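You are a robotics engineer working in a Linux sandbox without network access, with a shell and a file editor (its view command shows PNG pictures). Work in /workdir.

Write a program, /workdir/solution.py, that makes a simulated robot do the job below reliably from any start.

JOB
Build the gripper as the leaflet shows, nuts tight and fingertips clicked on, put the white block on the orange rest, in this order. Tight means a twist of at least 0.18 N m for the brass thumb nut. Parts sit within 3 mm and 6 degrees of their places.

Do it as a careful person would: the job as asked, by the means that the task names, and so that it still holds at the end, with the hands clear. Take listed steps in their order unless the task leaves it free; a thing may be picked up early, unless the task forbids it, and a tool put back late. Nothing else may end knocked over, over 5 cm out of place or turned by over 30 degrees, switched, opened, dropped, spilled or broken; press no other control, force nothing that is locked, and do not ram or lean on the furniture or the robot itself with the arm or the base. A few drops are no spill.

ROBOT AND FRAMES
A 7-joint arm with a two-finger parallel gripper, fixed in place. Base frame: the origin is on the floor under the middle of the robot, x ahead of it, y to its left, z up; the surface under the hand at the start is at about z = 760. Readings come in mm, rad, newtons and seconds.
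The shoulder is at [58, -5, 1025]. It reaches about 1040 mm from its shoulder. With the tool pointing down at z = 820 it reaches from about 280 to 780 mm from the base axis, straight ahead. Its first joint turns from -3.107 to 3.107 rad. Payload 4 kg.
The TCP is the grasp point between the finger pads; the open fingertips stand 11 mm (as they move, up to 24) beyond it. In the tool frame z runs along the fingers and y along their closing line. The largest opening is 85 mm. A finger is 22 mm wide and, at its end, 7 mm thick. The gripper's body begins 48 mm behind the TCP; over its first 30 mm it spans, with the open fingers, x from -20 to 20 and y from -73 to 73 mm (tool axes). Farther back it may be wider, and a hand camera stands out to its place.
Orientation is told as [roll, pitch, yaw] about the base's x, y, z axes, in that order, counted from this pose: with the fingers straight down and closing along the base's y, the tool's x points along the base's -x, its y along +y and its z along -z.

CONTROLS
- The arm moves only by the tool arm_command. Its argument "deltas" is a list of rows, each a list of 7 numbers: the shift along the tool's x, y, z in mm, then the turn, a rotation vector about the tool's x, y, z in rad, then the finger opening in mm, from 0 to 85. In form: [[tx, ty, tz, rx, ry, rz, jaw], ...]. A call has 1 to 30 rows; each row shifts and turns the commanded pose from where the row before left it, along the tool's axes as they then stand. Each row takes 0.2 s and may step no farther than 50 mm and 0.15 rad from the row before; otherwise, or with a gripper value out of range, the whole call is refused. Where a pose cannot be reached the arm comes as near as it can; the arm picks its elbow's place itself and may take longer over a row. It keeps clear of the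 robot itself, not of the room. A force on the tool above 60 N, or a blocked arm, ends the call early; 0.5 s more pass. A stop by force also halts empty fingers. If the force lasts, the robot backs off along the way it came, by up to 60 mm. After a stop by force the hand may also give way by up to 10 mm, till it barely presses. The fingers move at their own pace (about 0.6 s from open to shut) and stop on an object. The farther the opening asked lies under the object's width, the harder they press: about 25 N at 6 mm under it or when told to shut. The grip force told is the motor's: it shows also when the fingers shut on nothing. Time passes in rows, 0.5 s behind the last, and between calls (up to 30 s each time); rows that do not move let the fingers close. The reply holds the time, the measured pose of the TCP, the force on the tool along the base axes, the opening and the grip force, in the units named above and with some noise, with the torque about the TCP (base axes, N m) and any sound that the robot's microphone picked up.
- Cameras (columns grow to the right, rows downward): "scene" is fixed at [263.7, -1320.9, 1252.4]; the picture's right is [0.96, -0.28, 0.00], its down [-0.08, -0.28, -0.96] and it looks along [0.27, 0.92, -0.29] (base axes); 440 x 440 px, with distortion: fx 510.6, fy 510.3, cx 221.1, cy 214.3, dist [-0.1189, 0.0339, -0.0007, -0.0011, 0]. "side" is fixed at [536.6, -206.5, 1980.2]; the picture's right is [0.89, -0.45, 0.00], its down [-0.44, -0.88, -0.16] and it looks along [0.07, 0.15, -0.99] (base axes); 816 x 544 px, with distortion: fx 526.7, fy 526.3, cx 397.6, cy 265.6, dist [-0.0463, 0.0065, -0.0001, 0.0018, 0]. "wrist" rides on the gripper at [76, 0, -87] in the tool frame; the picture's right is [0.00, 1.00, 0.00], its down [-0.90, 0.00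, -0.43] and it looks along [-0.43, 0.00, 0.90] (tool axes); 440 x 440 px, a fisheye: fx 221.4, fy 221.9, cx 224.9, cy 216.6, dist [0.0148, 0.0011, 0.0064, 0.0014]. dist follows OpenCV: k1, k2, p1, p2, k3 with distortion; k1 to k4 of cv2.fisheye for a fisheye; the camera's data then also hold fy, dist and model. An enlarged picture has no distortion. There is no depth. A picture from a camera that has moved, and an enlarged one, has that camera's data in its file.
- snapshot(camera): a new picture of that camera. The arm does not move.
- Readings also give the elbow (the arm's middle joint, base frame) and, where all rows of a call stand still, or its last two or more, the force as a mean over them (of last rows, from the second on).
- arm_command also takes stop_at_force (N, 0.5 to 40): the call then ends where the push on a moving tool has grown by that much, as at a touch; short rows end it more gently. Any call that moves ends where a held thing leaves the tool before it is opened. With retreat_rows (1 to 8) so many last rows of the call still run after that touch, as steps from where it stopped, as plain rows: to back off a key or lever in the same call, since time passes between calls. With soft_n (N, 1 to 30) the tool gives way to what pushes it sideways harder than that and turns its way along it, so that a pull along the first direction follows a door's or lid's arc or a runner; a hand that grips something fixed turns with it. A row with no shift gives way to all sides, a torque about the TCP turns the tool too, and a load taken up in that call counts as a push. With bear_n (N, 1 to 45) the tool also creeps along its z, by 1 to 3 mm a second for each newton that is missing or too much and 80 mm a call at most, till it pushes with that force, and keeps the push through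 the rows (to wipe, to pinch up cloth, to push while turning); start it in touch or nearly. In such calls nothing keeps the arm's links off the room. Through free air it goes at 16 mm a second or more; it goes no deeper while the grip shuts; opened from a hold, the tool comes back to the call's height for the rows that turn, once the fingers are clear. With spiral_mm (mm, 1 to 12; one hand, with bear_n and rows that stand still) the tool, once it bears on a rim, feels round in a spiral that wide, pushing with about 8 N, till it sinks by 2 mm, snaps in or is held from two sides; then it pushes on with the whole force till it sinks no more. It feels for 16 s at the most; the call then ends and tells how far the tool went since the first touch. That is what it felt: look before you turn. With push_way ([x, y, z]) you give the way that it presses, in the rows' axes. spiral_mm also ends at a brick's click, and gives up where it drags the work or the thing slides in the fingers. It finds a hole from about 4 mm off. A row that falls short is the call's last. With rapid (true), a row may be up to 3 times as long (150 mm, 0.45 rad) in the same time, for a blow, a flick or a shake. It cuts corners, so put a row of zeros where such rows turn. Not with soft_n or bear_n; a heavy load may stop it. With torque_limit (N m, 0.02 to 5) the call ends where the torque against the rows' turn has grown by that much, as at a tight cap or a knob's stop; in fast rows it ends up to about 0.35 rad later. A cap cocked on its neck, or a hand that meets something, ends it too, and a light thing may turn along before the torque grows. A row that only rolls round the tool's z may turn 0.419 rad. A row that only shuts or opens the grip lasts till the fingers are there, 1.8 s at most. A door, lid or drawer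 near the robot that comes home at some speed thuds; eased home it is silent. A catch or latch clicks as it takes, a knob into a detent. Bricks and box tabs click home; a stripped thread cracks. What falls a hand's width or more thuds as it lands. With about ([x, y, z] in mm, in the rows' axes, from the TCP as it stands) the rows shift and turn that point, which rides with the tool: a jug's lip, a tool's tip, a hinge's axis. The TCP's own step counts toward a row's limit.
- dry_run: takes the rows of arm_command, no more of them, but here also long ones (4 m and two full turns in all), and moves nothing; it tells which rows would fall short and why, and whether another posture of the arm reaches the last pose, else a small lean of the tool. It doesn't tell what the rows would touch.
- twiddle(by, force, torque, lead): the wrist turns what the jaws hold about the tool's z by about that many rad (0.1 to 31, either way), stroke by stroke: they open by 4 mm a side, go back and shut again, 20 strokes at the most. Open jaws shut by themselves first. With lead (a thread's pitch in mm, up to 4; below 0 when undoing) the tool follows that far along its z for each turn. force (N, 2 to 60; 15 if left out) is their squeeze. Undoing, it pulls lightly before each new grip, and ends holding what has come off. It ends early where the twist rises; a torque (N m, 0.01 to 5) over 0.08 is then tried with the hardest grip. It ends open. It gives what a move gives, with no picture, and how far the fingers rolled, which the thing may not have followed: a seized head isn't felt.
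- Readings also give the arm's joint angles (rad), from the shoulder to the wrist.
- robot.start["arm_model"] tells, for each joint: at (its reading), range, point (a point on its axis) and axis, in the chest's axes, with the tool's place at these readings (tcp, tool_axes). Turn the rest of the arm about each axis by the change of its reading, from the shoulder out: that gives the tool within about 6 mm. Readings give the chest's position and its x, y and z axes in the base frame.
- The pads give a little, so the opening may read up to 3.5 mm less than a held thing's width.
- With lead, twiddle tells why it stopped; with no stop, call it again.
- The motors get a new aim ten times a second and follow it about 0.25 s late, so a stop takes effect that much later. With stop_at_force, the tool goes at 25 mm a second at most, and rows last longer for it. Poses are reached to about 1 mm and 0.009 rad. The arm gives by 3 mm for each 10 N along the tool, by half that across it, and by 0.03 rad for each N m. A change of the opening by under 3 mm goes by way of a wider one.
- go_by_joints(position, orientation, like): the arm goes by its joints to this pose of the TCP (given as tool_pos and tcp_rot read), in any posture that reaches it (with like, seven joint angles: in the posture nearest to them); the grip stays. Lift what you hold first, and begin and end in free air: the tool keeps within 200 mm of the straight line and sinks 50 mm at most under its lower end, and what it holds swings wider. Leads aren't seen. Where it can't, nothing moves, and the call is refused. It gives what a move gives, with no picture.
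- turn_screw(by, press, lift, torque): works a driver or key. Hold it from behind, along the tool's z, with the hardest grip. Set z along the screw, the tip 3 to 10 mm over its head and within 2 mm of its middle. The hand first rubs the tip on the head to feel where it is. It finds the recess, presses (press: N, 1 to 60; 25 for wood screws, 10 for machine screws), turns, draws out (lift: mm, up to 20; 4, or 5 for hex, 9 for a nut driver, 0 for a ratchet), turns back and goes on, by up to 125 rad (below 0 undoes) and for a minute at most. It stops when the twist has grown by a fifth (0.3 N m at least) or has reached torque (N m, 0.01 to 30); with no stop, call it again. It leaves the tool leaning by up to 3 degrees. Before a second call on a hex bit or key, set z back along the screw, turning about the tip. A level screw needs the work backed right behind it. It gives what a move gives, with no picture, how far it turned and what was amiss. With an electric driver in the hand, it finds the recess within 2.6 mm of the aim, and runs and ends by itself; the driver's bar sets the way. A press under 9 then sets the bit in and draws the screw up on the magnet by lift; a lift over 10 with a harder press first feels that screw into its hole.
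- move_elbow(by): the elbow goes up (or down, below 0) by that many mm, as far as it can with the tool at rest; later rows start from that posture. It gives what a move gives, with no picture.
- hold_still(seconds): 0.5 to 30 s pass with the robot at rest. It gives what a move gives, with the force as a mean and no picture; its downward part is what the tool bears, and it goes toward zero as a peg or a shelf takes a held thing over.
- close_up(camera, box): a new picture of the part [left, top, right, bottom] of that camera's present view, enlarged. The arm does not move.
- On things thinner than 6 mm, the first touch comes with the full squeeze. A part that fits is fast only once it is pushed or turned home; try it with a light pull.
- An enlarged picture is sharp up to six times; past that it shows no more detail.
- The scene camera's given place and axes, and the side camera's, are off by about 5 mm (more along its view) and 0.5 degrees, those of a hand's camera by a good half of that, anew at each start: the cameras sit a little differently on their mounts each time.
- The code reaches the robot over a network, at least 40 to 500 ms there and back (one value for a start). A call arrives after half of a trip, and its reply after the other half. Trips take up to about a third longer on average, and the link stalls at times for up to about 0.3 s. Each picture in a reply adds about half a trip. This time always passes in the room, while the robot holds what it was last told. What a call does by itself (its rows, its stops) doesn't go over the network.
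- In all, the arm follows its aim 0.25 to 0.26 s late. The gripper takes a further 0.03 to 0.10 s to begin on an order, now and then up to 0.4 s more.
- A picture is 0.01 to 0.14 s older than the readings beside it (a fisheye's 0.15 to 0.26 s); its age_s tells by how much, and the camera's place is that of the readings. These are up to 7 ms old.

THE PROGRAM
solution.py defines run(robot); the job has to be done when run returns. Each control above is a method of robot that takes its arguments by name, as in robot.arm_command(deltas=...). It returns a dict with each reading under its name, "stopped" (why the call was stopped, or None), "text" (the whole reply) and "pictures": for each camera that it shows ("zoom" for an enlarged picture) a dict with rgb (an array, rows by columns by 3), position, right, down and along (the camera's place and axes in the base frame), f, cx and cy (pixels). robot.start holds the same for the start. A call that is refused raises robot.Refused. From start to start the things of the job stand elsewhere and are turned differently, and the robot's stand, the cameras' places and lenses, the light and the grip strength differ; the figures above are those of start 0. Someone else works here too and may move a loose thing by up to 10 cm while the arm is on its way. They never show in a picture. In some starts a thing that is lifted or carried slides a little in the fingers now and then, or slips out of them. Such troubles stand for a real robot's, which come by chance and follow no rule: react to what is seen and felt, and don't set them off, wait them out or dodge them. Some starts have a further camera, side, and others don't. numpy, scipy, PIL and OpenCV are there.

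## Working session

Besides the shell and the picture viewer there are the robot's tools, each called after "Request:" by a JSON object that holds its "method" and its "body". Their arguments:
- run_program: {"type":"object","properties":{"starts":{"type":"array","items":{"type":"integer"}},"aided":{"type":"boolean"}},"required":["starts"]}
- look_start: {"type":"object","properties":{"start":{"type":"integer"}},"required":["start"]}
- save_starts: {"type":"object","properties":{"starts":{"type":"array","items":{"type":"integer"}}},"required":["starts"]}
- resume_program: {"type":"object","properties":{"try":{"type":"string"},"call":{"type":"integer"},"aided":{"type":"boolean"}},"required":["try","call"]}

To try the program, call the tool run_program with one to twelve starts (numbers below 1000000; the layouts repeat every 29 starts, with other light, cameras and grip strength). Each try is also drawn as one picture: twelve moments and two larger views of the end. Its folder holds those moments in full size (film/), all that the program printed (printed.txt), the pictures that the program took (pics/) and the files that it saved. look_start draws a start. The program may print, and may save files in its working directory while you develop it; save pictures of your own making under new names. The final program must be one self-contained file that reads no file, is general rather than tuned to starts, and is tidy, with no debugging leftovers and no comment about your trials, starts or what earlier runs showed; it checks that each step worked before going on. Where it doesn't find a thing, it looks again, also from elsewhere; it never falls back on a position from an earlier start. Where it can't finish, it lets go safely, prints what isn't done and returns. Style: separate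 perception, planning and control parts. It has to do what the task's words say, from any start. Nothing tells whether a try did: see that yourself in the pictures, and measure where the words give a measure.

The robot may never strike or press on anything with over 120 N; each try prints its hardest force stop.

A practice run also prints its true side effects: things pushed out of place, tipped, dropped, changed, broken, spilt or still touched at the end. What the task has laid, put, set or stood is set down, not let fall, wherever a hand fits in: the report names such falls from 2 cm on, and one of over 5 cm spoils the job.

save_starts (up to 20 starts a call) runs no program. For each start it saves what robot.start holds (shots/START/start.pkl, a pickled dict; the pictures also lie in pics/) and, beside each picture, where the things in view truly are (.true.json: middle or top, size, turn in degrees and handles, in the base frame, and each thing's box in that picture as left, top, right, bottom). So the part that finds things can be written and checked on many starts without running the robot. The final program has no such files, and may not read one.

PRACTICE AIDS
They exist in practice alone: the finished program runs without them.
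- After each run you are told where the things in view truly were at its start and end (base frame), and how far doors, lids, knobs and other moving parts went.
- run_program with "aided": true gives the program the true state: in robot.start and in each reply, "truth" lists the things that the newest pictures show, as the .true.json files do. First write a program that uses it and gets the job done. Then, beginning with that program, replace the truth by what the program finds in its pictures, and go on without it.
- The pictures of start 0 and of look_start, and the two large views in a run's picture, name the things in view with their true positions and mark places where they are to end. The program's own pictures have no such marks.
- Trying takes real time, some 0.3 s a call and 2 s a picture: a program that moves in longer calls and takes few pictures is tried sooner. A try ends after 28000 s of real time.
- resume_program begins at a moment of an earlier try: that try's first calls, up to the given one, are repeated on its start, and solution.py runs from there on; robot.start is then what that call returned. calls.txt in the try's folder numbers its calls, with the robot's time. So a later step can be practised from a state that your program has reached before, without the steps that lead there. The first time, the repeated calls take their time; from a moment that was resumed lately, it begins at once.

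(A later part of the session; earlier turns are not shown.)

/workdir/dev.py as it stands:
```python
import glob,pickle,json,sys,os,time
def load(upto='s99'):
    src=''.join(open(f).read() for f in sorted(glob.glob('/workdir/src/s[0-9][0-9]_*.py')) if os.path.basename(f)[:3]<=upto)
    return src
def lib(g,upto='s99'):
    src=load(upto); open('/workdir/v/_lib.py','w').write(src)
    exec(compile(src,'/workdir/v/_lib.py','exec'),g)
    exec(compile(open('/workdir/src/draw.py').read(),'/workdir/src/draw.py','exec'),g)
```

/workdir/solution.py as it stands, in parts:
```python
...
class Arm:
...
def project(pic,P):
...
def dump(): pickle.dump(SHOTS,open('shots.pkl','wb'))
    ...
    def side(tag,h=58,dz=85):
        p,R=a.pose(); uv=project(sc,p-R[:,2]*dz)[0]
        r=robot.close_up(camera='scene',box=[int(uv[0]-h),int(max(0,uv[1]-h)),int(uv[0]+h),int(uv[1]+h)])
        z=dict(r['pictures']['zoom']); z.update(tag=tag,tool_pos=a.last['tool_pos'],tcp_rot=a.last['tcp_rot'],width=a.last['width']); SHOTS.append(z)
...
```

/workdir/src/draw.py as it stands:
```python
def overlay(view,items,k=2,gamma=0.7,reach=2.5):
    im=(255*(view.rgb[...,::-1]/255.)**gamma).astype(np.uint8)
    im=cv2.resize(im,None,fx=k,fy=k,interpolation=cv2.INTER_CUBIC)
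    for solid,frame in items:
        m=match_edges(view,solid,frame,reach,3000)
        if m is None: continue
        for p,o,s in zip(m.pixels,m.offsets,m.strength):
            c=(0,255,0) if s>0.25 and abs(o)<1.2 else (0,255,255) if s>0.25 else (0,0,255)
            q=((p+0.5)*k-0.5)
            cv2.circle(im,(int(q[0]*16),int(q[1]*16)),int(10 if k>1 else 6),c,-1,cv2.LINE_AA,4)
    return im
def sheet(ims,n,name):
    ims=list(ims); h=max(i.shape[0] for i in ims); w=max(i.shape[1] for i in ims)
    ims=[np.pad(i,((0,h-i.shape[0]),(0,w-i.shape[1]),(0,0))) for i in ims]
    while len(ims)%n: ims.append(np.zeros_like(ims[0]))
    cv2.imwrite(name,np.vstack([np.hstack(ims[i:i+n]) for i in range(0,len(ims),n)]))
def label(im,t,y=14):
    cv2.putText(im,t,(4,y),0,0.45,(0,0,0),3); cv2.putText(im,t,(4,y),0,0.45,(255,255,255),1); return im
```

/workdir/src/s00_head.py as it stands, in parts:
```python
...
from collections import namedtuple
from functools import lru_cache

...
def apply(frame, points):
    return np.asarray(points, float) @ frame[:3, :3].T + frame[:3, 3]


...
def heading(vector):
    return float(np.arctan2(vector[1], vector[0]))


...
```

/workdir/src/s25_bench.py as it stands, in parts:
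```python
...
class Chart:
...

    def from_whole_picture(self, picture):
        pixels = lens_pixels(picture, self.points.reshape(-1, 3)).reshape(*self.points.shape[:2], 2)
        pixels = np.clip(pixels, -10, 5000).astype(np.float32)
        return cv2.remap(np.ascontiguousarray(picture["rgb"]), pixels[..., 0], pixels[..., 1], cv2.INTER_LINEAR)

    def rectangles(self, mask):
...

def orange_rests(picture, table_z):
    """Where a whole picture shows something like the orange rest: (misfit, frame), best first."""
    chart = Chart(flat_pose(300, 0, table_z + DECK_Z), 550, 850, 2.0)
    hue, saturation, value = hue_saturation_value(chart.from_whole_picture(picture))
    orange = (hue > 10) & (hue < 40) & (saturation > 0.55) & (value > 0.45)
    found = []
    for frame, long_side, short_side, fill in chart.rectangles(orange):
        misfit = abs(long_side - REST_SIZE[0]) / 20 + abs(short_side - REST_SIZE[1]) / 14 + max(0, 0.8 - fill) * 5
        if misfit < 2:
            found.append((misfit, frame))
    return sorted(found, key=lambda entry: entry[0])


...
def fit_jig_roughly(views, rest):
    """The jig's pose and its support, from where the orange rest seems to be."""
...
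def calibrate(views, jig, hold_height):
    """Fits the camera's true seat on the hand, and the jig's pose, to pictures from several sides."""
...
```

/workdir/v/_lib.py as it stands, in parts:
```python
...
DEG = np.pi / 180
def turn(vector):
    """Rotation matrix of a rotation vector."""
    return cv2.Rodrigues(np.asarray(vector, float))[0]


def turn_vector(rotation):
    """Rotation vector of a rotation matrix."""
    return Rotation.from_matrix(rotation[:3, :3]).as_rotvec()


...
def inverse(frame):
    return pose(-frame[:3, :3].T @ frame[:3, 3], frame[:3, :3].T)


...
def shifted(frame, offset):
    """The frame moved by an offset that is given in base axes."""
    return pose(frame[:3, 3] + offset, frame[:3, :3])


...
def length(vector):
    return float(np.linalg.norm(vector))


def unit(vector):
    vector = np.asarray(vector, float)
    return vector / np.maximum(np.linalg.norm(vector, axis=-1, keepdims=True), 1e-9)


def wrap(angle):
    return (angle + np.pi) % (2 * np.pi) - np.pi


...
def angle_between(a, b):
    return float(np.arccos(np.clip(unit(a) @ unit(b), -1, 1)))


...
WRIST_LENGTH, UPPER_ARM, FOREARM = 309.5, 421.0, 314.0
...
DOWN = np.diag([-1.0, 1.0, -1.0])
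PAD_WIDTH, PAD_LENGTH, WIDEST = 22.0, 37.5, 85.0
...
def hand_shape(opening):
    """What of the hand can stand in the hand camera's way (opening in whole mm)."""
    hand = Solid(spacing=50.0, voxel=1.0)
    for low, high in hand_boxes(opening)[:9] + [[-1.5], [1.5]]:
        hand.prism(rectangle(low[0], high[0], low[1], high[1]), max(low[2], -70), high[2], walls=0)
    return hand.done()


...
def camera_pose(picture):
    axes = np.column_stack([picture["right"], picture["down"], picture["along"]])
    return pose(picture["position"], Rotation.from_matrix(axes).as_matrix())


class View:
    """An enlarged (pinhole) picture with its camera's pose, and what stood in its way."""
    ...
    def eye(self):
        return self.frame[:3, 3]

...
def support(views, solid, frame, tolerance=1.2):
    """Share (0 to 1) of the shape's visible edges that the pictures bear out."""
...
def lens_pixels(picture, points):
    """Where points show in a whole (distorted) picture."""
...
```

```bash
cd /workdir && cat > src/s50_reach.py <<'E'

# ======================================================================================
# Planning: reach and paths
# ======================================================================================

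def yaw_of(tool):
    """The tool's turn about the vertical, with its lean taken out (0: closing along the base's y)."""
    return np.arctan2(-tool[..., 1, 0] - tool[..., 0, 1], tool[..., 1, 1] - tool[..., 0, 0])


def lean_of(tool):
    return np.arccos(np.clip(-tool[..., 2, 2], -1, 1))


class Reach:
    """What the arm can reach with its elbow up, and how it gets there."""

    def __init__(self, start):
        self.shoulder = np.array(start["chest position"], float) + np.r_[start["arm_model"]["point"][0][:2], 0]

    def azimuth(self, point):
        return np.arctan2(point[..., 1] - self.shoulder[1], point[..., 0] - self.shoulder[0])

    def distance(self, point):
        return length((point - self.shoulder)[:2])

    def twist(self, tool):
        """How far the wrist is wound from the middle of its range, where the camera is on the far side."""
        return wrap(yaw_of(tool) - self.azimuth(tool[..., :3, 3]) - np.pi)

    def _arm(self, tool):
        wrist = tool[..., :3, 3] - WRIST_LENGTH * tool[..., :3, 2] - self.shoulder
        span = np.linalg.norm(wrist, axis=-1, keepdims=True)
        outward = wrist / span
        upward = unit(Z - outward * outward[..., 2:])
        cosine = np.clip((span ** 2 + FOREARM ** 2 - UPPER_ARM ** 2) / (2 * span * FOREARM), -1, 1)
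        return wrist, span[..., 0], outward * cosine - upward * np.sqrt(1 - cosine ** 2)

    def elbow(self, tool):
        wrist, _, forearm = self._arm(tool)
        return self.shoulder + wrist - FOREARM * forearm

    def strain(self, tool):
        """0 for an easy pose, growing toward the joints' ends, infinite beyond them. Takes stacks of poses."""
        wrist, span, forearm = self._arm(tool)
        bend = np.arccos(np.clip(np.sum(forearm * tool[..., :3, 2], axis=-1), -1, 1))
        hinge = np.cross(forearm, tool[..., :3, 2])
        hinge = hinge * np.where(np.sum(hinge * np.cross(Z, wrist), axis=-1, keepdims=True) < 0, -1, 1)
        roll = np.arctan2(np.sum(hinge * tool[..., :3, 0], axis=-1), -np.sum(hinge * tool[..., :3, 1], axis=-1))
        twist = self.twist(tool)
        wound = np.maximum(np.abs(twist), np.abs(twist + wrap(roll - twist)))
        margins = np.stack([(728 - span) / 25, (span - 250) / 30, (1.98 - bend) / 0.15, (2.92 - wound) / 0.5,
                            (np.hypot(wrist[..., 0], wrist[..., 1]) - 150) / 50])
        cost = np.sum(np.clip(1 - margins, 0, 1) ** 2, axis=0) + np.clip(1 - bend / 0.35, 0, 1)
        return np.where(margins.min(0) < 0, np.inf, cost)

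    def swing(self, start, goal, last_joint):
        """Poses from start to goal, round the shoulder, that keep the wrist within its range."""
        twist = self.twist(start)
        twist += 2 * np.pi * np.round((last_joint - twist) / (2 * np.pi))
        ends = np.array([start[:3, 3], goal[:3, 3]])
        azimuth, radii = self.azimuth(ends[0]), [self.distance(end) for end in ends]
        sweep = wrap(self.azimuth(ends[1]) - azimuth)
        spin = self.twist(goal) - twist + sweep
        leans = [turn_vector(tool[:3, :3] @ DOWN @ turn(-Z * yaw_of(tool))) for tool in (start, goal)]
        leans[1] = turn(-Z * sweep) @ leans[1]
        count = int(max(abs(spin) / 0.7, abs(sweep) / 0.35, length(leans[1] - leans[0]) / 0.4)) + 1
        path = []
        for share in np.arange(1, count + 1) / count:
            radius, angle = radii[0] + share * (radii[1] - radii[0]), azimuth + share * sweep
            place = np.r_[self.shoulder[:2] + radius * np.array([np.cos(angle), np.sin(angle)]),
                          ends[0, 2] + share * (ends[1, 2] - ends[0, 2])]
            lean = turn(Z * share * sweep) @ (leans[0] + share * (leans[1] - leans[0]))
            path.append(pose(place, turn(lean) @ turn(Z * (yaw_of(start) + share * spin)) @ DOWN))
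        return path

    def viewpoints(self, target, seen_at, yaw):
        """Tool poses that have the target at a place in the tool's frame, the easiest and nearest to yaw first."""
        azimuth = self.azimuth(target)
        leans = [turn(turn(Z * azimuth) @ Y * lean * DEG) for lean in range(-50, 31, 5)]
        rotations = np.array([lean @ turn(Z * (yaw + spin * DEG)) @ DOWN
                              for lean in leans for spin in range(0, 360, 15)])
        tools = np.tile(np.eye(4), (len(rotations), 1, 1))
        tools[:, :3, :3], tools[:, :3, 3] = rotations, target - rotations @ np.asarray(seen_at, float)
        cost = self.strain(tools) + 2.5 * lean_of(tools) + 0.4 * np.abs(wrap(yaw_of(tools) - yaw))
        return [tools[index] for index in np.argsort(cost) if np.isfinite(cost[index])]
E
cat > src/s70_arm.py <<'E'

# ======================================================================================
# Control: the arm and its camera
# ======================================================================================

class Setback(Exception):
    """A step did not work out; the caller may try it another way."""


class Arm:
    """Moves the tool, and keeps track of the pose that it was last told to take."""

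    def __init__(self, robot):
        self.robot, self.reading = robot, robot.start
        self.reach = Reach(robot.start)
        self.aim, self.jaw = self.pose, WIDEST

    @property
    def pose(self):
        return pose(self.reading["tool_pos"], Rotation.from_euler("xyz", self.reading["tcp_rot"]).as_matrix() @ DOWN)

    @property
    def width(self):
        return self.reading["width"]

    @property
    def force(self):
        return np.array(self.reading["contact_force"], float)

    def call(self, control, **arguments):
        self.reading = getattr(self.robot, control)(**arguments)
        return self.reading

    def rows(self, path, step=45.0, angle_step=0.14):
        rows, here = [], self.aim
        for goal in path:
            shift, spin = goal[:3, 3] - here[:3, 3], turn_vector(here[:3, :3].T @ goal[:3, :3])
            count = int(max(length(shift) / step, length(spin) / angle_step)) + 1
            for done in range(count):
                axes = here[:3, :3] @ turn(spin * done / count)
                rows.append([*map(float, np.r_[axes.T @ shift, spin] / count), float(self.jaw)])
            here = goal
        return rows

    def still_rows(self, count):
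        return [[0.0] * 6 + [float(self.jaw)]] * count

    def can_follow(self, path):
        rows = self.rows(path, 1000, 1.5)[:30]
        try:
            return "would fall short" not in self.robot.dry_run(deltas=rows)
        except self.robot.Refused:
            return False

    def follow(self, path, step=45.0, pause=0, **options):
        """Goes along the poses; tells whether it came to their end."""
        rows = self.rows(path, step) + self.still_rows(pause)
        for first in range(0, len(rows), 30):
            reply = self.call("arm_command", deltas=rows[first:first + 30], **options)
            if reply["stopped"] or any("out of reach" in key for key in reply):
                self.rest()
                return False
        self.aim = path[-1]
        return True

    def move(self, path, step=45.0, pause=0):
        if not self.follow(path, step, pause):
            raise Setback("the arm did not get where it was sent")

    def rest(self):
        """Lets the arm come to rest, and counts further moves from where it then stands."""
        self.call("hold_still", seconds=0.5)
        self.aim = self.pose

    def settle(self, goal, tolerance=0.2):
        """Brings the tool precisely to a nearby pose."""
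        for _ in range(3):
            self.move([goal], 20, pause=1)
            self.aim = self.pose
            miss = inverse(goal) @ self.aim
            if length(miss[:3, 3]) + 40 * length(turn_vector(miss)) < tolerance + 0.1:
                return

    def set_jaw(self, opening):
        self.jaw = float(np.clip(opening, 0, WIDEST))
        self.call("arm_command", deltas=self.still_rows(1))

    def raise_elbow(self):
        drop = self.reach.elbow(self.pose)[2] - self.reading["elbow"][2]
        if drop > 25:
            self.call("move_elbow", by=float(drop))

    def route(self, goal, cruise_z):
        """Up to the cruising height, round the shoulder, and down to the goal."""
        ends = [shifted(tool, Z * max(0, cruise_z - tool[2, 3])) for tool in (self.aim, goal)]
        return [ends[0]] + self.reach.swing(*ends, self.reading["joint angles"][6]) + [goal]


class Camera:
    """The hand camera."""

    def __init__(self, arm):
        self.arm, self.lens = arm, arm.robot.start["pictures"]["wrist"]
        self.seat = inverse(arm.pose) @ camera_pose(self.lens)
        self.mount = np.eye(4)

    def zoom(self, target, radius, blockers=()):
        """An enlarged picture of a ball round the target."""
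        frame = self.arm.pose @ self.seat @ self.mount
        lens = dict(self.lens, position=frame[:3, 3], right=frame[:3, 0], down=frame[:3, 1], along=frame[:3, 2])
        size = np.array(self.lens["rgb"].shape[1::-1])
        half = int(np.clip(lens["f"] * np.arctan(radius / length(target - frame[:3, 3])), 36, size.min() / 3))
        middle = np.clip(np.rint(lens_pixels(lens, target)[0]), half, size - half).astype(int)
        reply = self.arm.call("close_up", camera="wrist", box=np.r_[middle - half, middle + half].tolist())
        hand = (hand_shape(int(round(self.arm.width))), self.arm.pose)
        view = View(reply["pictures"]["zoom"], self.mount, [hand, *blockers])
        view.tool = self.arm.pose
        return view
E
cat > v/t3.py <<'E'
import dev,pickle,json,glob; dev.lib(globals())
np.set_printoptions(precision=2,suppress=True,linewidth=200)
st=pickle.load(open(f'shots/0/start.pkl','rb')); R=Reach(st)
for y in (0.3,2,-2.9):
    T=pose((400,0,900),turn((0.2,0.3,0))@turn(Z*y)@DOWN); print(yaw_of(T),y)
S=pickle.load(open('runs/006_start27/shots.pkl','rb'))+pickle.load(open('runs/005_start27/shots.pkl','rb'))
for z in S[::4]:
    T=pose(z['tool_pos'],Rotation.from_euler('xyz',z['tcp_rot']).as_matrix()@DOWN)
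    wrist,span,forearm=R._arm(T); hinge=np.cross(forearm,T[:3,2])
    print(np.array(z['joints']),'twist %.2f'%R.twist(T),'roll %.2f'%np.arctan2(hinge@T[:3,0],-hinge@T[:3,1]),'bend %.2f'%angle_between(forearm,T[:3,2]),span.round(),R.strain(T).round(2))
h=hand_shape(30); print(h.low,h.high,len(h.points))
E
./py v/t3.py
```

```text
0.29999999999999993 0.3
2.0 2
-2.9 -2.9
[ 1.04  1.23  0.9   0.05 -0.78  1.92  1.1 ] twist 1.09 roll 1.08 bend 1.93 735.0 inf
[ 0.96  1.31  0.93  0.04 -1.02  1.77  1.2 ] twist 1.16 roll 1.18 bend 1.77 735.0 inf
[ 1.39  1.06  1.18  1.35 -1.28  1.02  0.76] twist 0.00 roll 0.01 bend 0.58 584.0 0.0
[ 1.54  1.09  1.45  1.79 -1.61  1.47 -1.32] twist -2.53 roll -1.75 bend 0.52 476.0 0.05
[ 1.45  1.11  1.16  0.96 -0.96  1.53  1.95] twist 1.49 roll 1.49 bend 1.28 659.0 0.0
[ 1.49  1.04  1.37  1.69 -1.43  1.07  1.01] twist 0.01 roll 0.03 bend 0.41 503.0 0.0
[ 1.57  0.84  1.42  2.28 -1.49  1.32 -0.87] twist -2.50 roll -1.12 bend 0.43 332.0 0.03
[ 1.48  0.67  0.65  1.64 -0.46  0.99  1.88] twist 1.48 roll 1.48 bend 0.91 511.0 0.0
[ 1.13  0.59  0.63  1.9  -0.92  0.45  0.83] twist 0.01 roll 0.01 bend 0.29 442.0 0.17
[ 1.23  0.45  1.09  2.51 -1.4   0.89 -0.66] twist -2.48 roll -0.79 bend 0.44 258.0 0.57
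[ 0.88  0.45 -0.12  1.94  0.08  0.76  1.4 ] twist 1.47 roll 1.47 bend 0.76 424.0 0.0
[-0.01  0.2  -0.52  2.53 -0.42  0.14  0.85] twist 0.31 roll 1.36 bend 0.21 240.0 inf
[-0.6   0.34 -0.09  2.33 -1.16  0.42 -1.09] twist -2.49 roll -1.06 bend 0.45 306.0 0.02
[-0.61  0.68 -0.84  1.74  0.59  0.99  0.96] twist 1.48 roll 1.49 bend 0.87 476.0 0.0
[-0.21  0.21 -0.08  2.52 -0.18 -0.03  0.2 ] twist 0.01 roll 2.79 bend 0.03 247.0 inf
[-0.74  0.26  0.37  2.53 -1.33  0.57 -0.74] twist -2.46 roll -0.80 bend 0.47 246.0 inf
[-1.03  0.54 -0.83  1.99  0.53  0.84  0.96] twist 1.49 roll 1.49 bend 0.74 404.0 0.0
[-1.67  0.23 -0.96  2.53  0.17  0.19  0.34] twist 0.39 roll 1.29 bend 0.26 236.0 inf
[-1.88  0.5  -0.9   2.39 -0.12  0.11 -2.09] twist -2.49 roll -0.90 bend 0.44 280.0 0.02
[-1.45  0.95 -1.35  1.83  1.    1.24  0.58] twist 1.48 roll 1.49 bend 0.80 449.0 0.0
[-1.16  0.65 -0.82  1.98  1.22  0.5  -1.08] twist 0.00 roll 0.04 bend 0.21 408.0 0.41
[ 1.21  0.68  1.13  1.63 -0.64  1.25 -2.2 ] twist -2.78 roll -2.79 bend 1.07 517.0 0.54
[ 1.    0.61  0.82  1.55 -0.47  1.19 -1.21] twist -1.62 roll -1.62 bend 1.10 536.0 0.0
[ 0.79  0.58  0.41  1.45 -0.24  1.16  0.1 ] twist -0.09 roll -0.10 bend 1.14 559.0 0.0
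[ 0.4   0.49 -0.27  1.59  0.14  1.07  2.45] twist 2.57 roll 2.57 bend 1.07 517.0 0.09
[1.1  0.78 0.2  1.31 0.35 1.35 0.95] twist 1.29 roll 0.85 bend 1.39 587.0 0.0
[ 0.74  1.19  0.28  0.42 -0.04  2.05  0.42] twist 0.40 roll 0.35 bend 2.05 720.0 inf
[-0.16  0.67 -0.62  1.51 -0.07  1.16  1.88] twist 1.74 roll 2.19 bend 1.23 536.0 0.0
[-21.5 -64.5 -70. ] [21.5 64.5 24.9] 216
```

```bash
cd /workdir && python - <<'E'
import re
s=open('src/s25_bench.py').read()
s=s.replace('''    def from_whole_picture(self, picture):
        pixels = lens_pixels(picture, self.points.reshape(-1, 3)).reshape(*self.points.shape[:2], 2)
        pixels = np.clip(pixels, -10, 5000).astype(np.float32)
        return cv2.remap(np.ascontiguousarray(picture["rgb"]), pixels[..., 0], pixels[..., 1], cv2.INTER_LINEAR)
''','''    def painted(self, rgb, project):
        """The chart in the colours of a picture (black outside it), given how points map to its pixels."""
        pixels = project(self.points.reshape(-1, 3)).reshape(*self.points.shape[:2], 2)
        pixels = np.clip(pixels, -10, 5000).astype(np.float32)
        return cv2.remap(np.ascontiguousarray(rgb), pixels[..., 0], pixels[..., 1], cv2.INTER_LINEAR)
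''')
s=s.replace('''def orange_rests(picture, table_z):
    """Where a whole picture shows something like the orange rest: (misfit, frame), best first."""''','''def orange_rests(rgb, project, table_z):
    """Where a picture shows something like the orange rest: (misfit, frame), best first."""''')
s=s.replace("chart.from_whole_picture(picture)","chart.painted(rgb, project)")
open('src/s25_bench.py','w').write(s)
s=open('src/s00_head.py').read()
s=s.replace("from functools import lru_cache","from functools import lru_cache, partial")
open('src/s00_head.py','w').write(s)
E
cat > v/collect.py <<'E'
TABLE_Z=760.
def goto_view(arm,target,seen_at,yaw,cruise):
    for tool in arm.reach.viewpoints(target,seen_at,yaw)[:40:3]:
        path=arm.route(tool,cruise)
        if arm.can_follow(path):
            ok=arm.follow(path,pause=1)
            arm.raise_elbow()
            if ok: return tool
            print('fell short',arm.reading['text'][:300])
        else: print('dry fail',tool[:3,3].round(),arm.reach.strain(tool))
    raise Setback('no view')
def rec(v,arm,tag,out):
    r=arm.reading
    z=dict(r['pictures']['zoom']); z.update(tag=tag,tool=v.tool,truth=r.get('truth'),width=arm.width,joints=r['joint angles'],aim=arm.aim)
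    out.append(z); return v
def setup(robot,out):
    arm=Arm(robot); cam=Camera(arm); R=arm.reach
    guesses=sorted([(m+(0.5 if n=='scene' else 0),f) for n,p in robot.start['pictures'].items() for m,f in orange_rests(p['rgb'],partial(lens_pixels,p),TABLE_Z)],key=lambda e:e[0])
    c=guesses[0][1][:3,3]
    goto_view(arm,c,(76,0,200),R.azimuth(c)+np.pi,950)
    v=rec(cam.zoom(c,230),arm,'jig',out)
    rest=orange_rests(v.rgb,v.project,TABLE_Z)[0][1]
    sc,jig=fit_jig_roughly([v],rest); print('rough',sc,jig[:3,3],heading(jig[:3,0])/DEG)
    views=[]
    az=R.azimuth(jig[:3,3])
    for local,seen,spin,rad in (((-60,0,50),(90,0,110),-100,110),((-60,0,50),(0,0,85),-100,80),((50,0,60),(10,0,100),0,100),((50,0,60),(100,0,90),100,100),((-60,0,50),(0,0,85),100,80)):
        t=apply(jig,local)
        goto_view(arm,t,seen,az+np.pi+spin*DEG,890)
        views.append(rec(cam.zoom(t,rad),arm,'cal',out))
    mount,jig=calibrate(views,jig,False); cam.mount=mount
    print('cal',jig[:3,3],heading(jig[:3,0])/DEG,mount[:3,3],turn_vector(mount)/DEG,[round(support([v],JIG,jig),2) for v in views])
    t=apply(jig,REST_MIDDLE)
    arm.jaw=0
    tool=pose(t+Z*(24+8),arm.aim[:3,:3]); arm.move(arm.route(tool,880),pause=1)
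    arm.follow([shifted(tool,-Z*16)],step=1.5,stop_at_force=3)
    print('touch',arm.pose[2,3]-24-68,arm.force,arm.width)
    jig[2,3]=arm.pose[2,3]-24-68
    arm.move([shifted(arm.aim,Z*40)]); arm.jaw=85
    dz=jig[2,3]
    mount,jig=calibrate(views,jig,True); cam.mount=mount
    print('cal',jig[:3,3],heading(jig[:3,0])/DEG,mount[:3,3],turn_vector(mount)/DEG,[round(support([v],JIG,jig),2) for v in views])
    return arm,cam,jig
def run(robot):
    import time; t0=time.time()
    np.set_printoptions(precision=2,suppress=True,linewidth=200)
    out=[]; arm,cam,jig=setup(robot,out); R=arm.reach
    print([ (t['name'],t['centre'],t['yaw']) for t in robot.start['truth'] if 'jig' in t['name']], arm.reading['clock'])
    for x,y in ((-160,-90),(-460,-90),(-460,190),(-160,190),(160,190),(460,190),(460,-90),(160,-90)):
        t=apply(jig,(x,y,0)); goto_view(arm,t,(76,0,250),R.azimuth(t)+np.pi,980)
        rec(cam.zoom(t,215),arm,'tile',out)
    print('clock',arm.reading['clock'])
    seen={}
    for z in [robot.start]+out:
        for t in z['truth']:
            if 'jig' in t['name']: continue
            c=np.array(t['centre'],float)
            if not any(k[0]==t['name'] and length(np.array(k[1])-c)<12 for k in seen): seen[(t['name'],tuple(c))]=t
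    for (n,c),t in sorted(seen.items(),key=lambda e:R.azimuth(np.array(e[0][1]))):
        c=np.array(c); rad=0.5*length(t['size'])+22
        cruise=930 if 'block' in n else 880
        try:
            tool=goto_view(arm,c,(110,0,75),R.azimuth(c)+np.pi,cruise); rec(cam.zoom(c,rad),arm,('near',n,c),out)
            tool=goto_view(arm,c,(0,25,75),yaw_of(tool),0); rec(cam.zoom(c,rad),arm,('near',n,c),out)
        except Setback as e: print(n,c,e)
    pickle.dump(dict(shots=out,jig=jig,mount=cam.mount,seat=cam.seat,truth=list(seen.values())),open('shots.pkl','wb'))
    for z in out[::4]: print((inverse(z['tool'])@camera_pose(z))[:3,3],(inverse(z['aim'])@z['tool'])[:3,3],turn_vector(inverse(z['aim'])@z['tool'])/DEG,np.array(z['joints']))
    print('clock',arm.reading['clock'],time.time()-t0)
E
cat > mk <<'E'
#!/bin/bash
# mk script.py : aided dev solution = lib + script ;  mk : final solution
cd /workdir
if [ -z "$1" ]; then cat src/s[0-9][0-9]_*.py > solution.py
else (cat src/s[0-9][0-9]_*.py; echo; echo "import pickle,sys,os,time"; cat src/draw.py "$@") > solution.py; fi
python -m py_compile solution.py && wc -l solution.py
E
chmod +x mk; ./mk v/collect.py
```

```text
945 solution.py
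```

Request:
{"method": "run_program", "body": {"starts": [16,19], "aided": true}}

```text
start 16: the program crashed; ended at 7 s after 3 calls; force stops 0; side effects: none; picture: runs/009_start16/film.png
truly, at the start (base frame, mm): gripper jig middle [465.0, 137.0, 802.0], turned -91.0 degrees; gripper servo middle [517.0, 511.0, 793.0], turned -134.0 degrees; gear arm middle [417.0, 420.0, 780.0], turned -157.0 degrees; finger link middle [477.0, 322.0, 780.0], turned 166.0 degrees; gripper finger middle [315.0, -17.0, 768.0], turned 92.0 degrees; nylon spacer middle [453.0, -109.0, 780.0], turned -92.0 degrees; gear arm middle [324.0, 526.0, 780.0], turned 103.0 degrees; finger link middle [393.0, 541.0, 780.0], turned -97.0 degrees; gripper finger middle [522.0, -222.0, 778.0], turned 161.0 degrees; nylon spacer middle [409.0, -102.0, 780.0], turned 100.0 degrees; gear cover middle [496.0, -388.0, 764.0], turned 25.0 degrees; fingertip middle [388.0, -337.0, 771.0], turned -153.0 degrees; brass thumb nut middle [543.0, 367.0, 773.0], turned 88.0 degrees; fingertip middle [301.0, -228.0, 769.0], turned -73.0 degrees; brass thumb nut middle [309.0, 387.0, 769.0], turned -23.0 degrees; white block middle [811.0, 264.0, 883.0]
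truly, at the end (base frame, mm): gripper jig middle [465.0, 137.0, 802.0], turned -91.0 degrees; gripper servo middle [517.0, 511.0, 793.0], turned -134.0 degrees; gear arm middle [417.0, 420.0, 780.0], turned -157.0 degrees; finger link middle [477.0, 322.0, 780.0], turned 166.0 degrees; gripper finger middle [315.0, -17.0, 768.0], turned 92.0 degrees; nylon spacer middle [453.0, -109.0, 780.0], turned -92.0 degrees; gear arm middle [324.0, 526.0, 780.0], turned 103.0 degrees; finger link middle [393.0, 541.0, 780.0], turned -97.0 degrees; gripper finger middle [522.0, -222.0, 778.0], turned 161.0 degrees; nylon spacer middle [409.0, -102.0, 780.0], turned 100.0 degrees; gear cover middle [496.0, -388.0, 764.0], turned 25.0 degrees; fingertip middle [388.0, -337.0, 771.0], turned -153.0 degrees; brass thumb nut middle [543.0, 367.0, 773.0], turned 88.0 degrees; fingertip middle [301.0, -228.0, 769.0], turned -73.0 degrees; brass thumb nut middle [309.0, 387.0, 769.0], turned -23.0 degrees; white block middle [811.0, 264.0, 883.0]
Traceback (most recent call last):
  File "solution.py", line 924, in run
    out=[]; arm,cam,jig=setup(robot,out); R=arm.reach
                        ~~~~~^^^^^^^^^^^
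  File "solution.py", line 899, in setup
    v=rec(cam.zoom(c,230),arm,'jig',out)
          ~~~~~~~~^^^^^^^
  File "solution.py", line 855, in zoom
    hand = (hand_shape(int(round(self.arm.width))), self.arm.pose)
                                 ^^^^^^^^^^^^^^
  File "solution.py", line 764, in width
    return self.reading["width"]
           ~~~~~~~~~~~~^^^^^^^^^
KeyError: 'width'

start 19: the program crashed; ended at 7 s after 3 calls; force stops 0; side effects: none; picture: runs/009_start19/film.png
truly, at the start (base frame, mm): gripper jig middle [466.0, 78.0, 802.0], turned -94.0 degrees; gripper servo middle [313.0, 445.0, 770.0], turned -63.0 degrees; gear arm middle [356.0, 568.0, 770.0], turned 107.0 degrees; finger link middle [468.0, 523.0, 780.0], turned 117.0 degrees; gripper finger middle [513.0, -242.0, 778.0], turned 58.0 degrees; nylon spacer middle [300.0, -250.0, 770.0], turned -141.0 degrees; gear arm middle [434.0, 349.0, 780.0], turned -90.0 degrees; finger link middle [506.0, 246.0, 766.0], turned 3.0 degrees; gripper finger middle [518.0, -376.0, 768.0], turned -178.0 degrees; nylon spacer middle [373.0, -401.0, 770.0], turned -110.0 degrees; gear cover middle [378.0, -282.0, 774.0], turned 90.0 degrees; fingertip middle [326.0, -53.0, 769.0], turned -176.0 degrees; brass thumb nut middle [342.0, 191.0, 767.0], turned 55.0 degrees; fingertip middle [360.0, -177.0, 778.0], turned -135.0 degrees; brass thumb nut middle [297.0, 336.0, 767.0], turned -33.0 degrees; white block middle [708.0, 227.0, 883.0]
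truly, at the end (base frame, mm): gripper jig middle [466.0, 78.0, 802.0], turned -94.0 degrees; gripper servo middle [313.0, 445.0, 770.0], turned -63.0 degrees; gear arm middle [356.0, 568.0, 770.0], turned 107.0 degrees; finger link middle [468.0, 523.0, 780.0], turned 117.0 degrees; gripper finger middle [513.0, -242.0, 778.0], turned 58.0 degrees; nylon spacer middle [300.0, -250.0, 770.0], turned -141.0 degrees; gear arm middle [434.0, 349.0, 780.0], turned -90.0 degrees; finger link middle [506.0, 246.0, 766.0], turned 3.0 degrees; gripper finger middle [518.0, -376.0, 768.0], turned -178.0 degrees; nylon spacer middle [373.0, -401.0, 770.0], turned -110.0 degrees; gear cover middle [378.0, -282.0, 774.0], turned 90.0 degrees; fingertip middle [326.0, -53.0, 769.0], turned -176.0 degrees; brass thumb nut middle [342.0, 191.0, 767.0], turned 55.0 degrees; fingertip middle [360.0, -177.0, 778.0], turned -135.0 degrees; brass thumb nut middle [297.0, 336.0, 767.0], turned -33.0 degrees; white block middle [708.0, 227.0, 883.0]
Traceback (most recent call last):
  File "solution.py", line 924, in run
    out=[]; arm,cam,jig=setup(robot,out); R=arm.reach
                        ~~~~~^^^^^^^^^^^
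  File "solution.py", line 899, in setup
    v=rec(cam.zoom(c,230),arm,'jig',out)
          ~~~~~~~~^^^^^^^
  File "solution.py", line 855, in zoom
    hand = (hand_shape(int(round(self.arm.width))), self.arm.pose)
                                 ^^^^^^^^^^^^^^
  File "solution.py", line 764, in width
    return self.reading["width"]
           ~~~~~~~~~~~~^^^^^^^^^
KeyError: 'width'
```

```bash
cd /workdir && python - <<'E'
s=open('src/s70_arm.py').read()
s=s.replace('''reply = self.arm.call("close_up", camera="wrist", box=np.r_[middle - half, middle + half].tolist())''','''reply = self.arm.robot.close_up(camera="wrist", box=np.r_[middle - half, middle + half].tolist())
        self.reply = reply''')
open('src/s70_arm.py','w').write(s)
s=open('v/collect.py').read()
s=s.replace("r=arm.reading\n","r=dict(arm.reading,**CAM[0].reply)\n").replace("cam=Camera(arm);","cam=Camera(arm); CAM.append(cam);").replace("TABLE_Z=760.","TABLE_Z=760.; CAM=[]")
open('v/collect.py','w').write(s)
E
./mk v/collect.py
```

```text
946 solution.py
```

Request:
{"method": "run_program", "body": {"starts": [16,19], "aided": true}}

```text
start 16: the program crashed; ended at 50 s after 44 calls; force stops 0; side effects: none; picture: runs/010_start16/film.png
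truly, at the start (base frame, mm): gripper jig middle [465.0, 137.0, 802.0], turned -91.0 degrees; gripper servo middle [517.0, 511.0, 793.0], turned -134.0 degrees; gear arm middle [417.0, 420.0, 780.0], turned -157.0 degrees; finger link middle [477.0, 322.0, 780.0], turned 166.0 degrees; gripper finger middle [315.0, -17.0, 768.0], turned 92.0 degrees; nylon spacer middle [453.0, -109.0, 780.0], turned -92.0 degrees; gear arm middle [324.0, 526.0, 780.0], turned 103.0 degrees; finger link middle [393.0, 541.0, 780.0], turned -97.0 degrees; gripper finger middle [522.0, -222.0, 778.0], turned 161.0 degrees; nylon spacer middle [409.0, -102.0, 780.0], turned 100.0 degrees; gear cover middle [496.0, -388.0, 764.0], turned 25.0 degrees; fingertip middle [388.0, -337.0, 771.0], turned -153.0 degrees; brass thumb nut middle [543.0, 367.0, 773.0], turned 88.0 degrees; fingertip middle [301.0, -228.0, 769.0], turned -73.0 degrees; brass thumb nut middle [309.0, 387.0, 769.0], turned -23.0 degrees; white block middle [811.0, 264.0, 883.0]
truly, at the end (base frame, mm): gripper jig middle [465.0, 137.0, 802.0], turned -91.0 degrees; gripper servo middle [517.0, 511.0, 793.0], turned -134.0 degrees; gear arm middle [417.0, 420.0, 780.0], turned -157.0 degrees; finger link middle [477.0, 322.0, 780.0], turned 166.0 degrees; gripper finger middle [315.0, -17.0, 768.0], turned 92.0 degrees; nylon spacer middle [453.0, -109.0, 780.0], turned -92.0 degrees; gear arm middle [324.0, 526.0, 780.0], turned 103.0 degrees; finger link middle [393.0, 541.0, 780.0], turned -97.0 degrees; gripper finger middle [522.0, -222.0, 778.0], turned 161.0 degrees; nylon spacer middle [409.0, -102.0, 780.0], turned 100.0 degrees; gear cover middle [496.0, -388.0, 764.0], turned 25.0 degrees; fingertip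 middle [388.0, -337.0, 771.0], turned -153.0 degrees; brass thumb nut middle [543.0, 367.0, 773.0], turned 88.0 degrees; fingertip middle [301.0, -228.0, 769.0], turned -73.0 degrees; brass thumb nut middle [309.0, 387.0, 769.0], turned -23.0 degrees; white block middle [811.0, 264.0, 883.0]
rough 0.6882438222772002 [464.95 138.44 760.25] -91.41577655043773
cal [465.1  137.04 759.63] -91.41193962886632 [ 0.9  -1.67 -0.8 ] [-0.14  0.01 -0.02] [np.float64(0.66), np.float64(0.63), np.float64(0.65), np.float64(0.68), np.float64(0.64)]
touch 760.2 [-0.7 -0.2  0. ] 0.1
cal [465.09 137.05 760.2 ] -91.40325958247833 [ 0.89 -1.46 -1.32] [-0.15  0.01 -0.03] [np.float64(0.66), np.float64(0.63), np.float64(0.64), np.float64(0.68), np.float64(0.64)]
[('gripper jig', [465.0, 137.0, 802.0], -91.0)] 43.7
dry fail [ 350.  532. 1010.] 0.0
dry fail [ 388.  523. 1010.] 0.0
dry fail [ 408.  526. 1010.] 0.0
dry fail [ 358.  506. 1003.] 0.0
dry fail [330. 495. 993.] 0.0
dry fail [ 426.  534. 1010.] 0.11932899423516569
dry fail [348. 488. 994.] 0.0
dry fail [368. 486. 995.] 0.0
dry fail [ 361.  552. 1016.] 0.5197908404814466
dry fail [387. 489. 997.] 0.0
dry fail [339. 471. 983.] 0.0
dry fail [ 406.  497. 1000.] 0.0
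dry fail [292. 505. 985.] 0.0
dry fail [ 292.  579. 1003.] 0.0
Traceback (most recent call last):
  File "solution.py", line 928, in run
    t=apply(jig,(x,y,0)); goto_view(arm,t,(76,0,250),R.azimuth(t)+np.pi,980)
                          ~~~~~~~~~^^^^^^^^^^^^^^^^^^^^^^^^^^^^^^^^^^^^^^^^^
  File "solution.py", line 890, in goto_view
    raise Setback('no view')
<run_path>.Setback: no view

start 19: the program crashed; ended at 106 s after 89 calls; force stops 0; side effects: none; picture: runs/010_start19/film.png
truly, at the start (base frame, mm): gripper jig middle [466.0, 78.0, 802.0], turned -94.0 degrees; gripper servo middle [313.0, 445.0, 770.0], turned -63.0 degrees; gear arm middle [356.0, 568.0, 770.0], turned 107.0 degrees; finger link middle [468.0, 523.0, 780.0], turned 117.0 degrees; gripper finger middle [513.0, -242.0, 778.0], turned 58.0 degrees; nylon spacer middle [300.0, -250.0, 770.0], turned -141.0 degrees; gear arm middle [434.0, 349.0, 780.0], turned -90.0 degrees; finger link middle [506.0, 246.0, 766.0], turned 3.0 degrees; gripper finger middle [518.0, -376.0, 768.0], turned -178.0 degrees; nylon spacer middle [373.0, -401.0, 770.0], turned -110.0 degrees; gear cover middle [378.0, -282.0, 774.0], turned 90.0 degrees; fingertip middle [326.0, -53.0, 769.0], turned -176.0 degrees; brass thumb nut middle [342.0, 191.0, 767.0], turned 55.0 degrees; fingertip middle [360.0, -177.0, 778.0], turned -135.0 degrees; brass thumb nut middle [297.0, 336.0, 767.0], turned -33.0 degrees; white block middle [708.0, 227.0, 883.0]
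truly, at the end (base frame, mm): gripper jig middle [466.0, 78.0, 802.0], turned -94.0 degrees; gripper servo middle [313.0, 445.0, 770.0], turned -63.0 degrees; gear arm middle [356.0, 568.0, 770.0], turned 107.0 degrees; finger link middle [468.0, 523.0, 780.0], turned 117.0 degrees; gripper finger middle [513.0, -242.0, 778.0], turned 58.0 degrees; nylon spacer middle [300.0, -250.0, 770.0], turned -141.0 degrees; gear arm middle [434.0, 349.0, 780.0], turned -90.0 degrees; finger link middle [506.0, 246.0, 766.0], turned 3.0 degrees; gripper finger middle [518.0, -376.0, 768.0], turned -178.0 degrees; nylon spacer middle [373.0, -401.0, 770.0], turned -110.0 degrees; gear cover middle [378.0, -282.0, 774.0], turned 90.0 degrees; fingertip middle [326.0, -53.0, 769.0], turned -176.0 degrees; brass thumb nut middle [342.0, 191.0, 767.0], turned 55.0 degrees; fingertip middle [360.0, -177.0, 778.0], turned -135.0 degrees; brass thumb nut middle [297.0, 336.0, 767.0], turned -33.0 degrees; white block middle [708.0, 227.0, 883.0]
rough 0.6738554785424156 [466.36  79.27 757.97] -93.40679390302223
cal [465.96  77.14 757.28] -93.59191753659411 [ 2.35 -0.16 -0.11] [-0.06 -0.14  0.09] [np.float64(0.64), np.float64(0.63), np.float64(0.65), np.float64(0.7), np.float64(0.59)]
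touch 760.2 [ 0.9 -0.1  1.2] 0.0
cal [465.96  77.14 760.2 ] -93.59497842565825 [ 2.37  1.06 -2.72] [-0.07 -0.14  0.09] [np.float64(0.64), np.float64(0.63), np.float64(0.65), np.float64(0.7), np.float64(0.59)]
[('gripper jig', [466.0, 78.0, 802.0], -94.0)] 39.5
clock 67.2
Traceback (most recent call last):
  File "solution.py", line 938, in run
    c=np.array(c); rad=0.5*length(t['size'])+22
                                  ~^^^^^^^^
KeyError: 'size'
```

```bash
cd /workdir && cut -c1-260 runs/010_start16/calls.txt | sed -n 20,34p; python -c "
import json;print(json.load(open('shots/19/pics/000_side.true.json')))" | cut -c1-1800
```

```text
20 31.9 s dry_run
21 34.3 s arm_command
22 35.5 s move_elbow
23 35.6 s close_up
24 39.8 s arm_command
25 41.7 s arm_command
26 42.8 s hold_still
27 43.7 s arm_command
28 45.1 s dry_run
29 48.6 s arm_command
30 48.7 s close_up
31 48.9 s dry_run
32 49.0 s dry_run
33 49.1 s dry_run
34 49.3 s dry_run
{'time_s': 0.0, 'things': [{'name': 'gripper jig', 'centre': [466.0, 78.0, 802.0], 'size': [290.0, 150.0, 85.0], 'yaw': -94.0, 'tilt': 0, 'foot_top_z': [760.0, 845.0], 'box': [374, 219, 474, 324]}, {'name': 'gripper servo', 'centre': [313.0, 445.0, 770.0], 'size': [54.0, 20.0, 46.0], 'yaw': -63.0, 'tilt': 90, 'foot_top_z': [760.0, 780.0], 'box': [389, 399, 407, 421]}, {'name': 'gear arm', 'centre': [356.0, 568.0, 770.0], 'size': [81.0, 35.0, 21.0], 'yaw': 107.0, 'tilt': 0, 'foot_top_z': [760.0, 781.0], 'box': [353, 425, 367, 457]}, {'name': 'finger link', 'centre': [468.0, 523.0, 780.0], 'size': [68.0, 13.0, 21.0], 'yaw': 117.0, 'tilt': 0, 'foot_top_z': [770.0, 791.0], 'box': [330, 388, 339, 414]}, {'name': 'gripper finger', 'centre': [513.0, -242.0, 778.0], 'size': [113.0, 39.0, 17.0], 'yaw': 58.0, 'tilt': 0, 'foot_top_z': [770.0, 787.0]},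 {'name': 'nylon spacer', 'centre': [300.0, -250.0, 770.0], 'size': [16.0, 15.0, 20.0], 'yaw': -141.0, 'tilt': 0, 'foot_top_z': [760.0, 780.0], 'box': [526, 208, 533, 216]}, {'name': 'gear arm', 'centre': [434.0, 349.0, 780.0], 'size': [81.0, 35.0, 21.0], 'yaw': -90.0, 'tilt': 0, 'foot_top_z': [770.0, 791.0], 'box': [371, 340, 392, 367]}, {'name': 'finger link', 'centre': [506.0, 246.0, 766.0], 'size': [68.0, 13.0, 21.0], 'yaw': 3.0, 'tilt': 90, 'foot_top_z': [760.0, 773.0], 'box': [369, 300, 391, 318]}, {'name': 'gripper finger', 'centre': [518.0, -376.0, 768.0], 'size': [113.0, 39.0, 17.0], 'yaw': -178.0, 'tilt': 0, 'foot_top_z': [760.0, 777.0], 'box': [498, 147, 507, 154]}, {'name': 'nylon spacer', 'centre': [373.0, -401.0, 770.0], 'size': [16.0, 15.0, 20.0], 'yaw': -110.0, 'tilt': 0, 'foot_top_z': [760.0, 780.0], 'box': [530, 160, 537, 168]}, {'name': 'gear cover', 'centre': [378.0, -282.0, 774.0], 'size': [98.0, 95.0, 8.0], 'yaw'
```

```bash
cd /workdir && cat > v/x1.py <<'E'
def run(robot):
    np.set_printoptions(precision=2,suppress=True,linewidth=200)
    r=robot.hold_still(seconds=0.5); 
    st=pickle.load(open('/workdir/shots/16/start.pkl','rb')); robot.start=dict(st,**r)
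    arm=Arm(robot); R=arm.reach
    print(r['text'])
    t=np.array([386,600,760.])
    tool=R.viewpoints(t,(76,0,250),R.azimuth(t)+np.pi)[0]
    path=arm.route(tool,980)
    for p in path: print(p[:3,3],yaw_of(p),R.twist(p),lean_of(p))
    rows=arm.rows(path,1000,1.5); print(np.array(rows))
    print(robot.dry_run(deltas=rows))
    print(robot.dry_run(deltas=arm.rows(path)))
E
./mk v/x1.py
```

```text
892 solution.py
```

Request:
{"method": "resume_program", "body": {"try": "010_start16", "call": 29, "aided": true}}

```text
start 16: the program ran to its end; ended at 49 s after 3 calls; force stops 0; side effects: none; picture: runs/011_start16/film.png
truly, at the start (base frame, mm): gripper jig middle [465.0, 137.0, 802.0], turned -91.0 degrees; gripper servo middle [517.0, 511.0, 793.0], turned -134.0 degrees; gear arm middle [417.0, 420.0, 780.0], turned -157.0 degrees; finger link middle [477.0, 322.0, 780.0], turned 166.0 degrees; gripper finger middle [315.0, -17.0, 768.0], turned 92.0 degrees; nylon spacer middle [453.0, -109.0, 780.0], turned -92.0 degrees; gear arm middle [324.0, 526.0, 780.0], turned 103.0 degrees; finger link middle [393.0, 541.0, 780.0], turned -97.0 degrees; gripper finger middle [522.0, -222.0, 778.0], turned 161.0 degrees; nylon spacer middle [409.0, -102.0, 780.0], turned 100.0 degrees; gear cover middle [496.0, -388.0, 764.0], turned 25.0 degrees; fingertip middle [388.0, -337.0, 771.0], turned -153.0 degrees; brass thumb nut middle [543.0, 367.0, 773.0], turned 88.0 degrees; fingertip middle [301.0, -228.0, 769.0], turned -73.0 degrees; brass thumb nut middle [309.0, 387.0, 769.0], turned -23.0 degrees; white block middle [811.0, 264.0, 883.0]
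truly, at the end (base frame, mm): gripper jig middle [465.0, 137.0, 802.0], turned -91.0 degrees; gripper servo middle [517.0, 511.0, 793.0], turned -134.0 degrees; gear arm middle [417.0, 420.0, 780.0], turned -157.0 degrees; finger link middle [477.0, 322.0, 780.0], turned 166.0 degrees; gripper finger middle [315.0, -17.0, 768.0], turned 92.0 degrees; nylon spacer middle [453.0, -109.0, 780.0], turned -92.0 degrees; gear arm middle [324.0, 526.0, 780.0], turned 103.0 degrees; finger link middle [393.0, 541.0, 780.0], turned -97.0 degrees; gripper finger middle [522.0, -222.0, 778.0], turned 161.0 degrees; nylon spacer middle [409.0, -102.0, 780.0], turned 100.0 degrees; gear cover middle [496.0, -388.0, 764.0], turned 25.0 degrees; fingertip middle [388.0, -337.0, 771.0], turned -153.0 degrees; brass thumb nut middle [543.0, 367.0, 773.0], turned 88.0 degrees; fingertip middle [301.0, -228.0, 769.0], turned -73.0 degrees; brass thumb nut middle [309.0, 387.0, 769.0], turned -23.0 degrees; white block middle [811.0, 264.0, 883.0]
': 'row 3, 4, 5, 6, 7, 8 (row 3: joint 1 at its end (1 is at the shoulder); short by 26.0 mm and 0.035 rad; another posture of the arm reaches the last pose)', 'truth': [{'name': 'gripper jig', 'centre': [465.0, 137.0, 802.0], 'size': [290.0, 150.0, 85.0], 'yaw': -91.0, 'tilt': 0, 'foot_top_z': [760.0, 845.0]}, {'name': 'gripper servo', 'centre': [517.0, 511.0, 793.0], 'size': [54.0, 20.0, 46.0], 'yaw': -134.0, 'tilt': 0, 'foot_top_z': [770.0, 816.0]}, {'name': 'gear arm', 'centre': [417.0, 420.0, 780.0], 'size': [81.0, 35.0, 21.0], 'yaw': -157.0, 'tilt': 0, 'foot_top_z': [770.0, 791.0]}, {'name': 'finger link', 'centre': [477.0, 322.0, 780.0], 'size': [68.0, 13.0, 21.0], 'yaw': 166.0, 'tilt': 0, 'foot_top_z': [770.0, 791.0]}, {'name': 'gripper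 finger', 'centre': [315.0, -17.0, 768.0], 'size': [113.0, 39.0, 17.0], 'yaw': 92.0, 'tilt': 0, 'foot_top_z': [760.0, 777.0]}, {'name': 'nylon spacer', 'centre': [453.0, -109.0, 780.0], 'size': [16.0, 15.0, 20.0], 'yaw': -92.0, 'tilt': 0, 'foot_top_z': [770.0, 790.0]}, {'name': 'gear arm', 'centre': [324.0, 526.0, 780.0], 'size': [81.0, 35.0, 21.0], 'yaw': 103.0, 'tilt': 0, 'foot_top_z': [770.0, 791.0]}, {'name': 'finger link', 'centre': [393.0, 541.0, 780.0], 'size': [68.0, 13.0, 21.0], 'yaw': -97.0, 'tilt': 0, 'foot_top_z': [770.0, 791.0]}, {'name': 'gripper finger', 'centre': [522.0, -222.0, 778.0], 'size': [113.0, 39.0, 17.0], 'yaw': 161.0, 'tilt': 0, 'foot_top_z': [770.0, 787.0]}, {'name': 'nylon spacer', 'centre': [409.0, -102.0, 780.0], 'size': [16.0, 15.0, 20.0], 'yaw': 100.0, 'tilt': 0, 'foot_top_z': [770.0, 790.0]}, {'name': 'gear cover', 'centre': [496.0, -388.0, 764.0], 'size': [98.0, 95.0, 8.0], 'yaw': 25.0, 'tilt': 0, 'foot_top_z': [760.0, 768.0]}, {'name': 'fingertip', 'centre': [388.0, -337.0, 771.0], 'size': [30.0, 22.0, 17.0], 'yaw': -153.0, 'tilt': 90, 'foot_top_z': [760.0, 782.0]}, {'name': 'brass thumb nut', 'centre': [543.0, 367.0, 773.0], 'size': [26.0, 26.0, 15.0], 'yaw': 88.0, 'tilt': 90, 'foot_top_z': [754.0, 791.0]}, {'name': 'fingertip', 'centre': [301.0, -228.0, 769.0], 'size': [30.0, 22.0, 17.0], 'yaw': -73.0, 'tilt': 0, 'foot_top_z': [760.0, 777.0]}, {'name': 'brass thumb nut', 'centre': [309.0, 387.0, 769.0], 'size': [26.0, 26.0, 15.0], 'yaw': -23.0, 'tilt': 22, 'foot_top_z': [756.0, 783.0]}, {'name': 'white block', 'centre': [811.0, 264.0, 883.0], 'corners': [[871.0, 256.0, 883.0], [869.0, 280.0, 883.0], [752.0, 272.0, 883.0], [754.0, 248.0, 883.0]], 'top_z': 891.0}], 'pictures': {}}
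```

```bash
cd /workdir && cut -c1-700 runs/011_start16/printed.txt
```

```text
clock: 49.2
tool_pos: [324.0, 247.3, 1010.9]
tcp_rot: [-0.002, 0.002, -2.388]
contact_force: [0.5, 0.0, -0.1]
mean force: [0.22, -0.26, 0.19]
torque: [-0.03, 0.02, 0.01]
width: 85.2
grip_force: 0.0
joint angles: [3.077, -0.232, 2.218, 1.815, 0.195, 1.19, -0.166]
elbow: [156.5, 9.2, 1435.0]
chest position: [-0.0, -0.1, 1024.9]
chest axes: [[1.0, 0.0, 0.0], [0.0, 1.0, 0.0], [0.0, 0.0, 1.0]]
[ 324.   247.3 1010.9] -2.3879979999986665 0.0006450109374789292 0.0028284261819131896
[ 349.72  533.22 1010.  ] -2.068436864623859 8.881784197001252e-16 0.0
[ 349.72  533.22 1010.  ] -2.068436864623859 8.881784197001252e-16 0.0
[[   0.      0.      0.      0.      0.      0.     85.  ]
 [ 214.4  -190.9     1.71   -0.     -0.     -0.32   85.  ]
 [   0.      0.      0.      0.      0.      0.     85.  ]]
{'stopped': None, 'text': 'would fall short: row 2, 3 (row 2: joint 1 at its end (1 is at the shoulder); short by 229.0 mm and 0.262 rad; another posture of the arm reaches the last pose)', 'would fall short': 'row 2, 3 (row 2: joint 1 at its end (1 is at the shoulder); short by 229.0 mm and 0.262 rad; another posture of the arm reaches the last pose)', 'truth': [{'name': 'gripper jig', 'centre': [465.0, 137.0, 802.0], 'size': [290.0, 150.0, 85.0], 'yaw': -91.0, 'tilt': 0, 'foot_top_z': [760.0, 845.0]}, {'name': 'gripper servo', 'centre': [517.0, 511.0, 793.0], 'size': [54.0, 20.0, 46.0], 'yaw': -134.0, 'tilt': 0, 'foot_top_z': [770.0, 816.0]}, {'name': 'gear arm', 'centre': [417.0, 420.0, 7
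{'stopped': None, 'text': 'would fall short: row 3, 4, 5, 6, 7, 8 (row 3: joint 1 at its end (1 is at the shoulder); short by 26.0 mm and 0.035 rad; another posture of the arm reaches the last pose)', 'would fall short': 'row 3, 4, 5, 6, 7, 8 (row 3: joint 1 at its end (1 is at the shoulder); short by 26.0 mm and 0.035 rad; another posture of the arm reaches the last pose)', 'truth': [{'name': 'gripper jig', 'centre': [465.0, 137.0, 802.0], 'size': [290.0, 150.0, 85.0], 'yaw': -91.0, 'tilt': 0, 'foot_top_z': [760.0, 845.0]}, {'name': 'gripper servo', 'centre': [517.0, 511.0, 793.0], 'size': [54.0, 20.0, 46.0], 'yaw': -134.0, 'tilt': 0, 'foot_top_z': [770.0, 816.0]}, {'name': 'gear arm', 'cen
```

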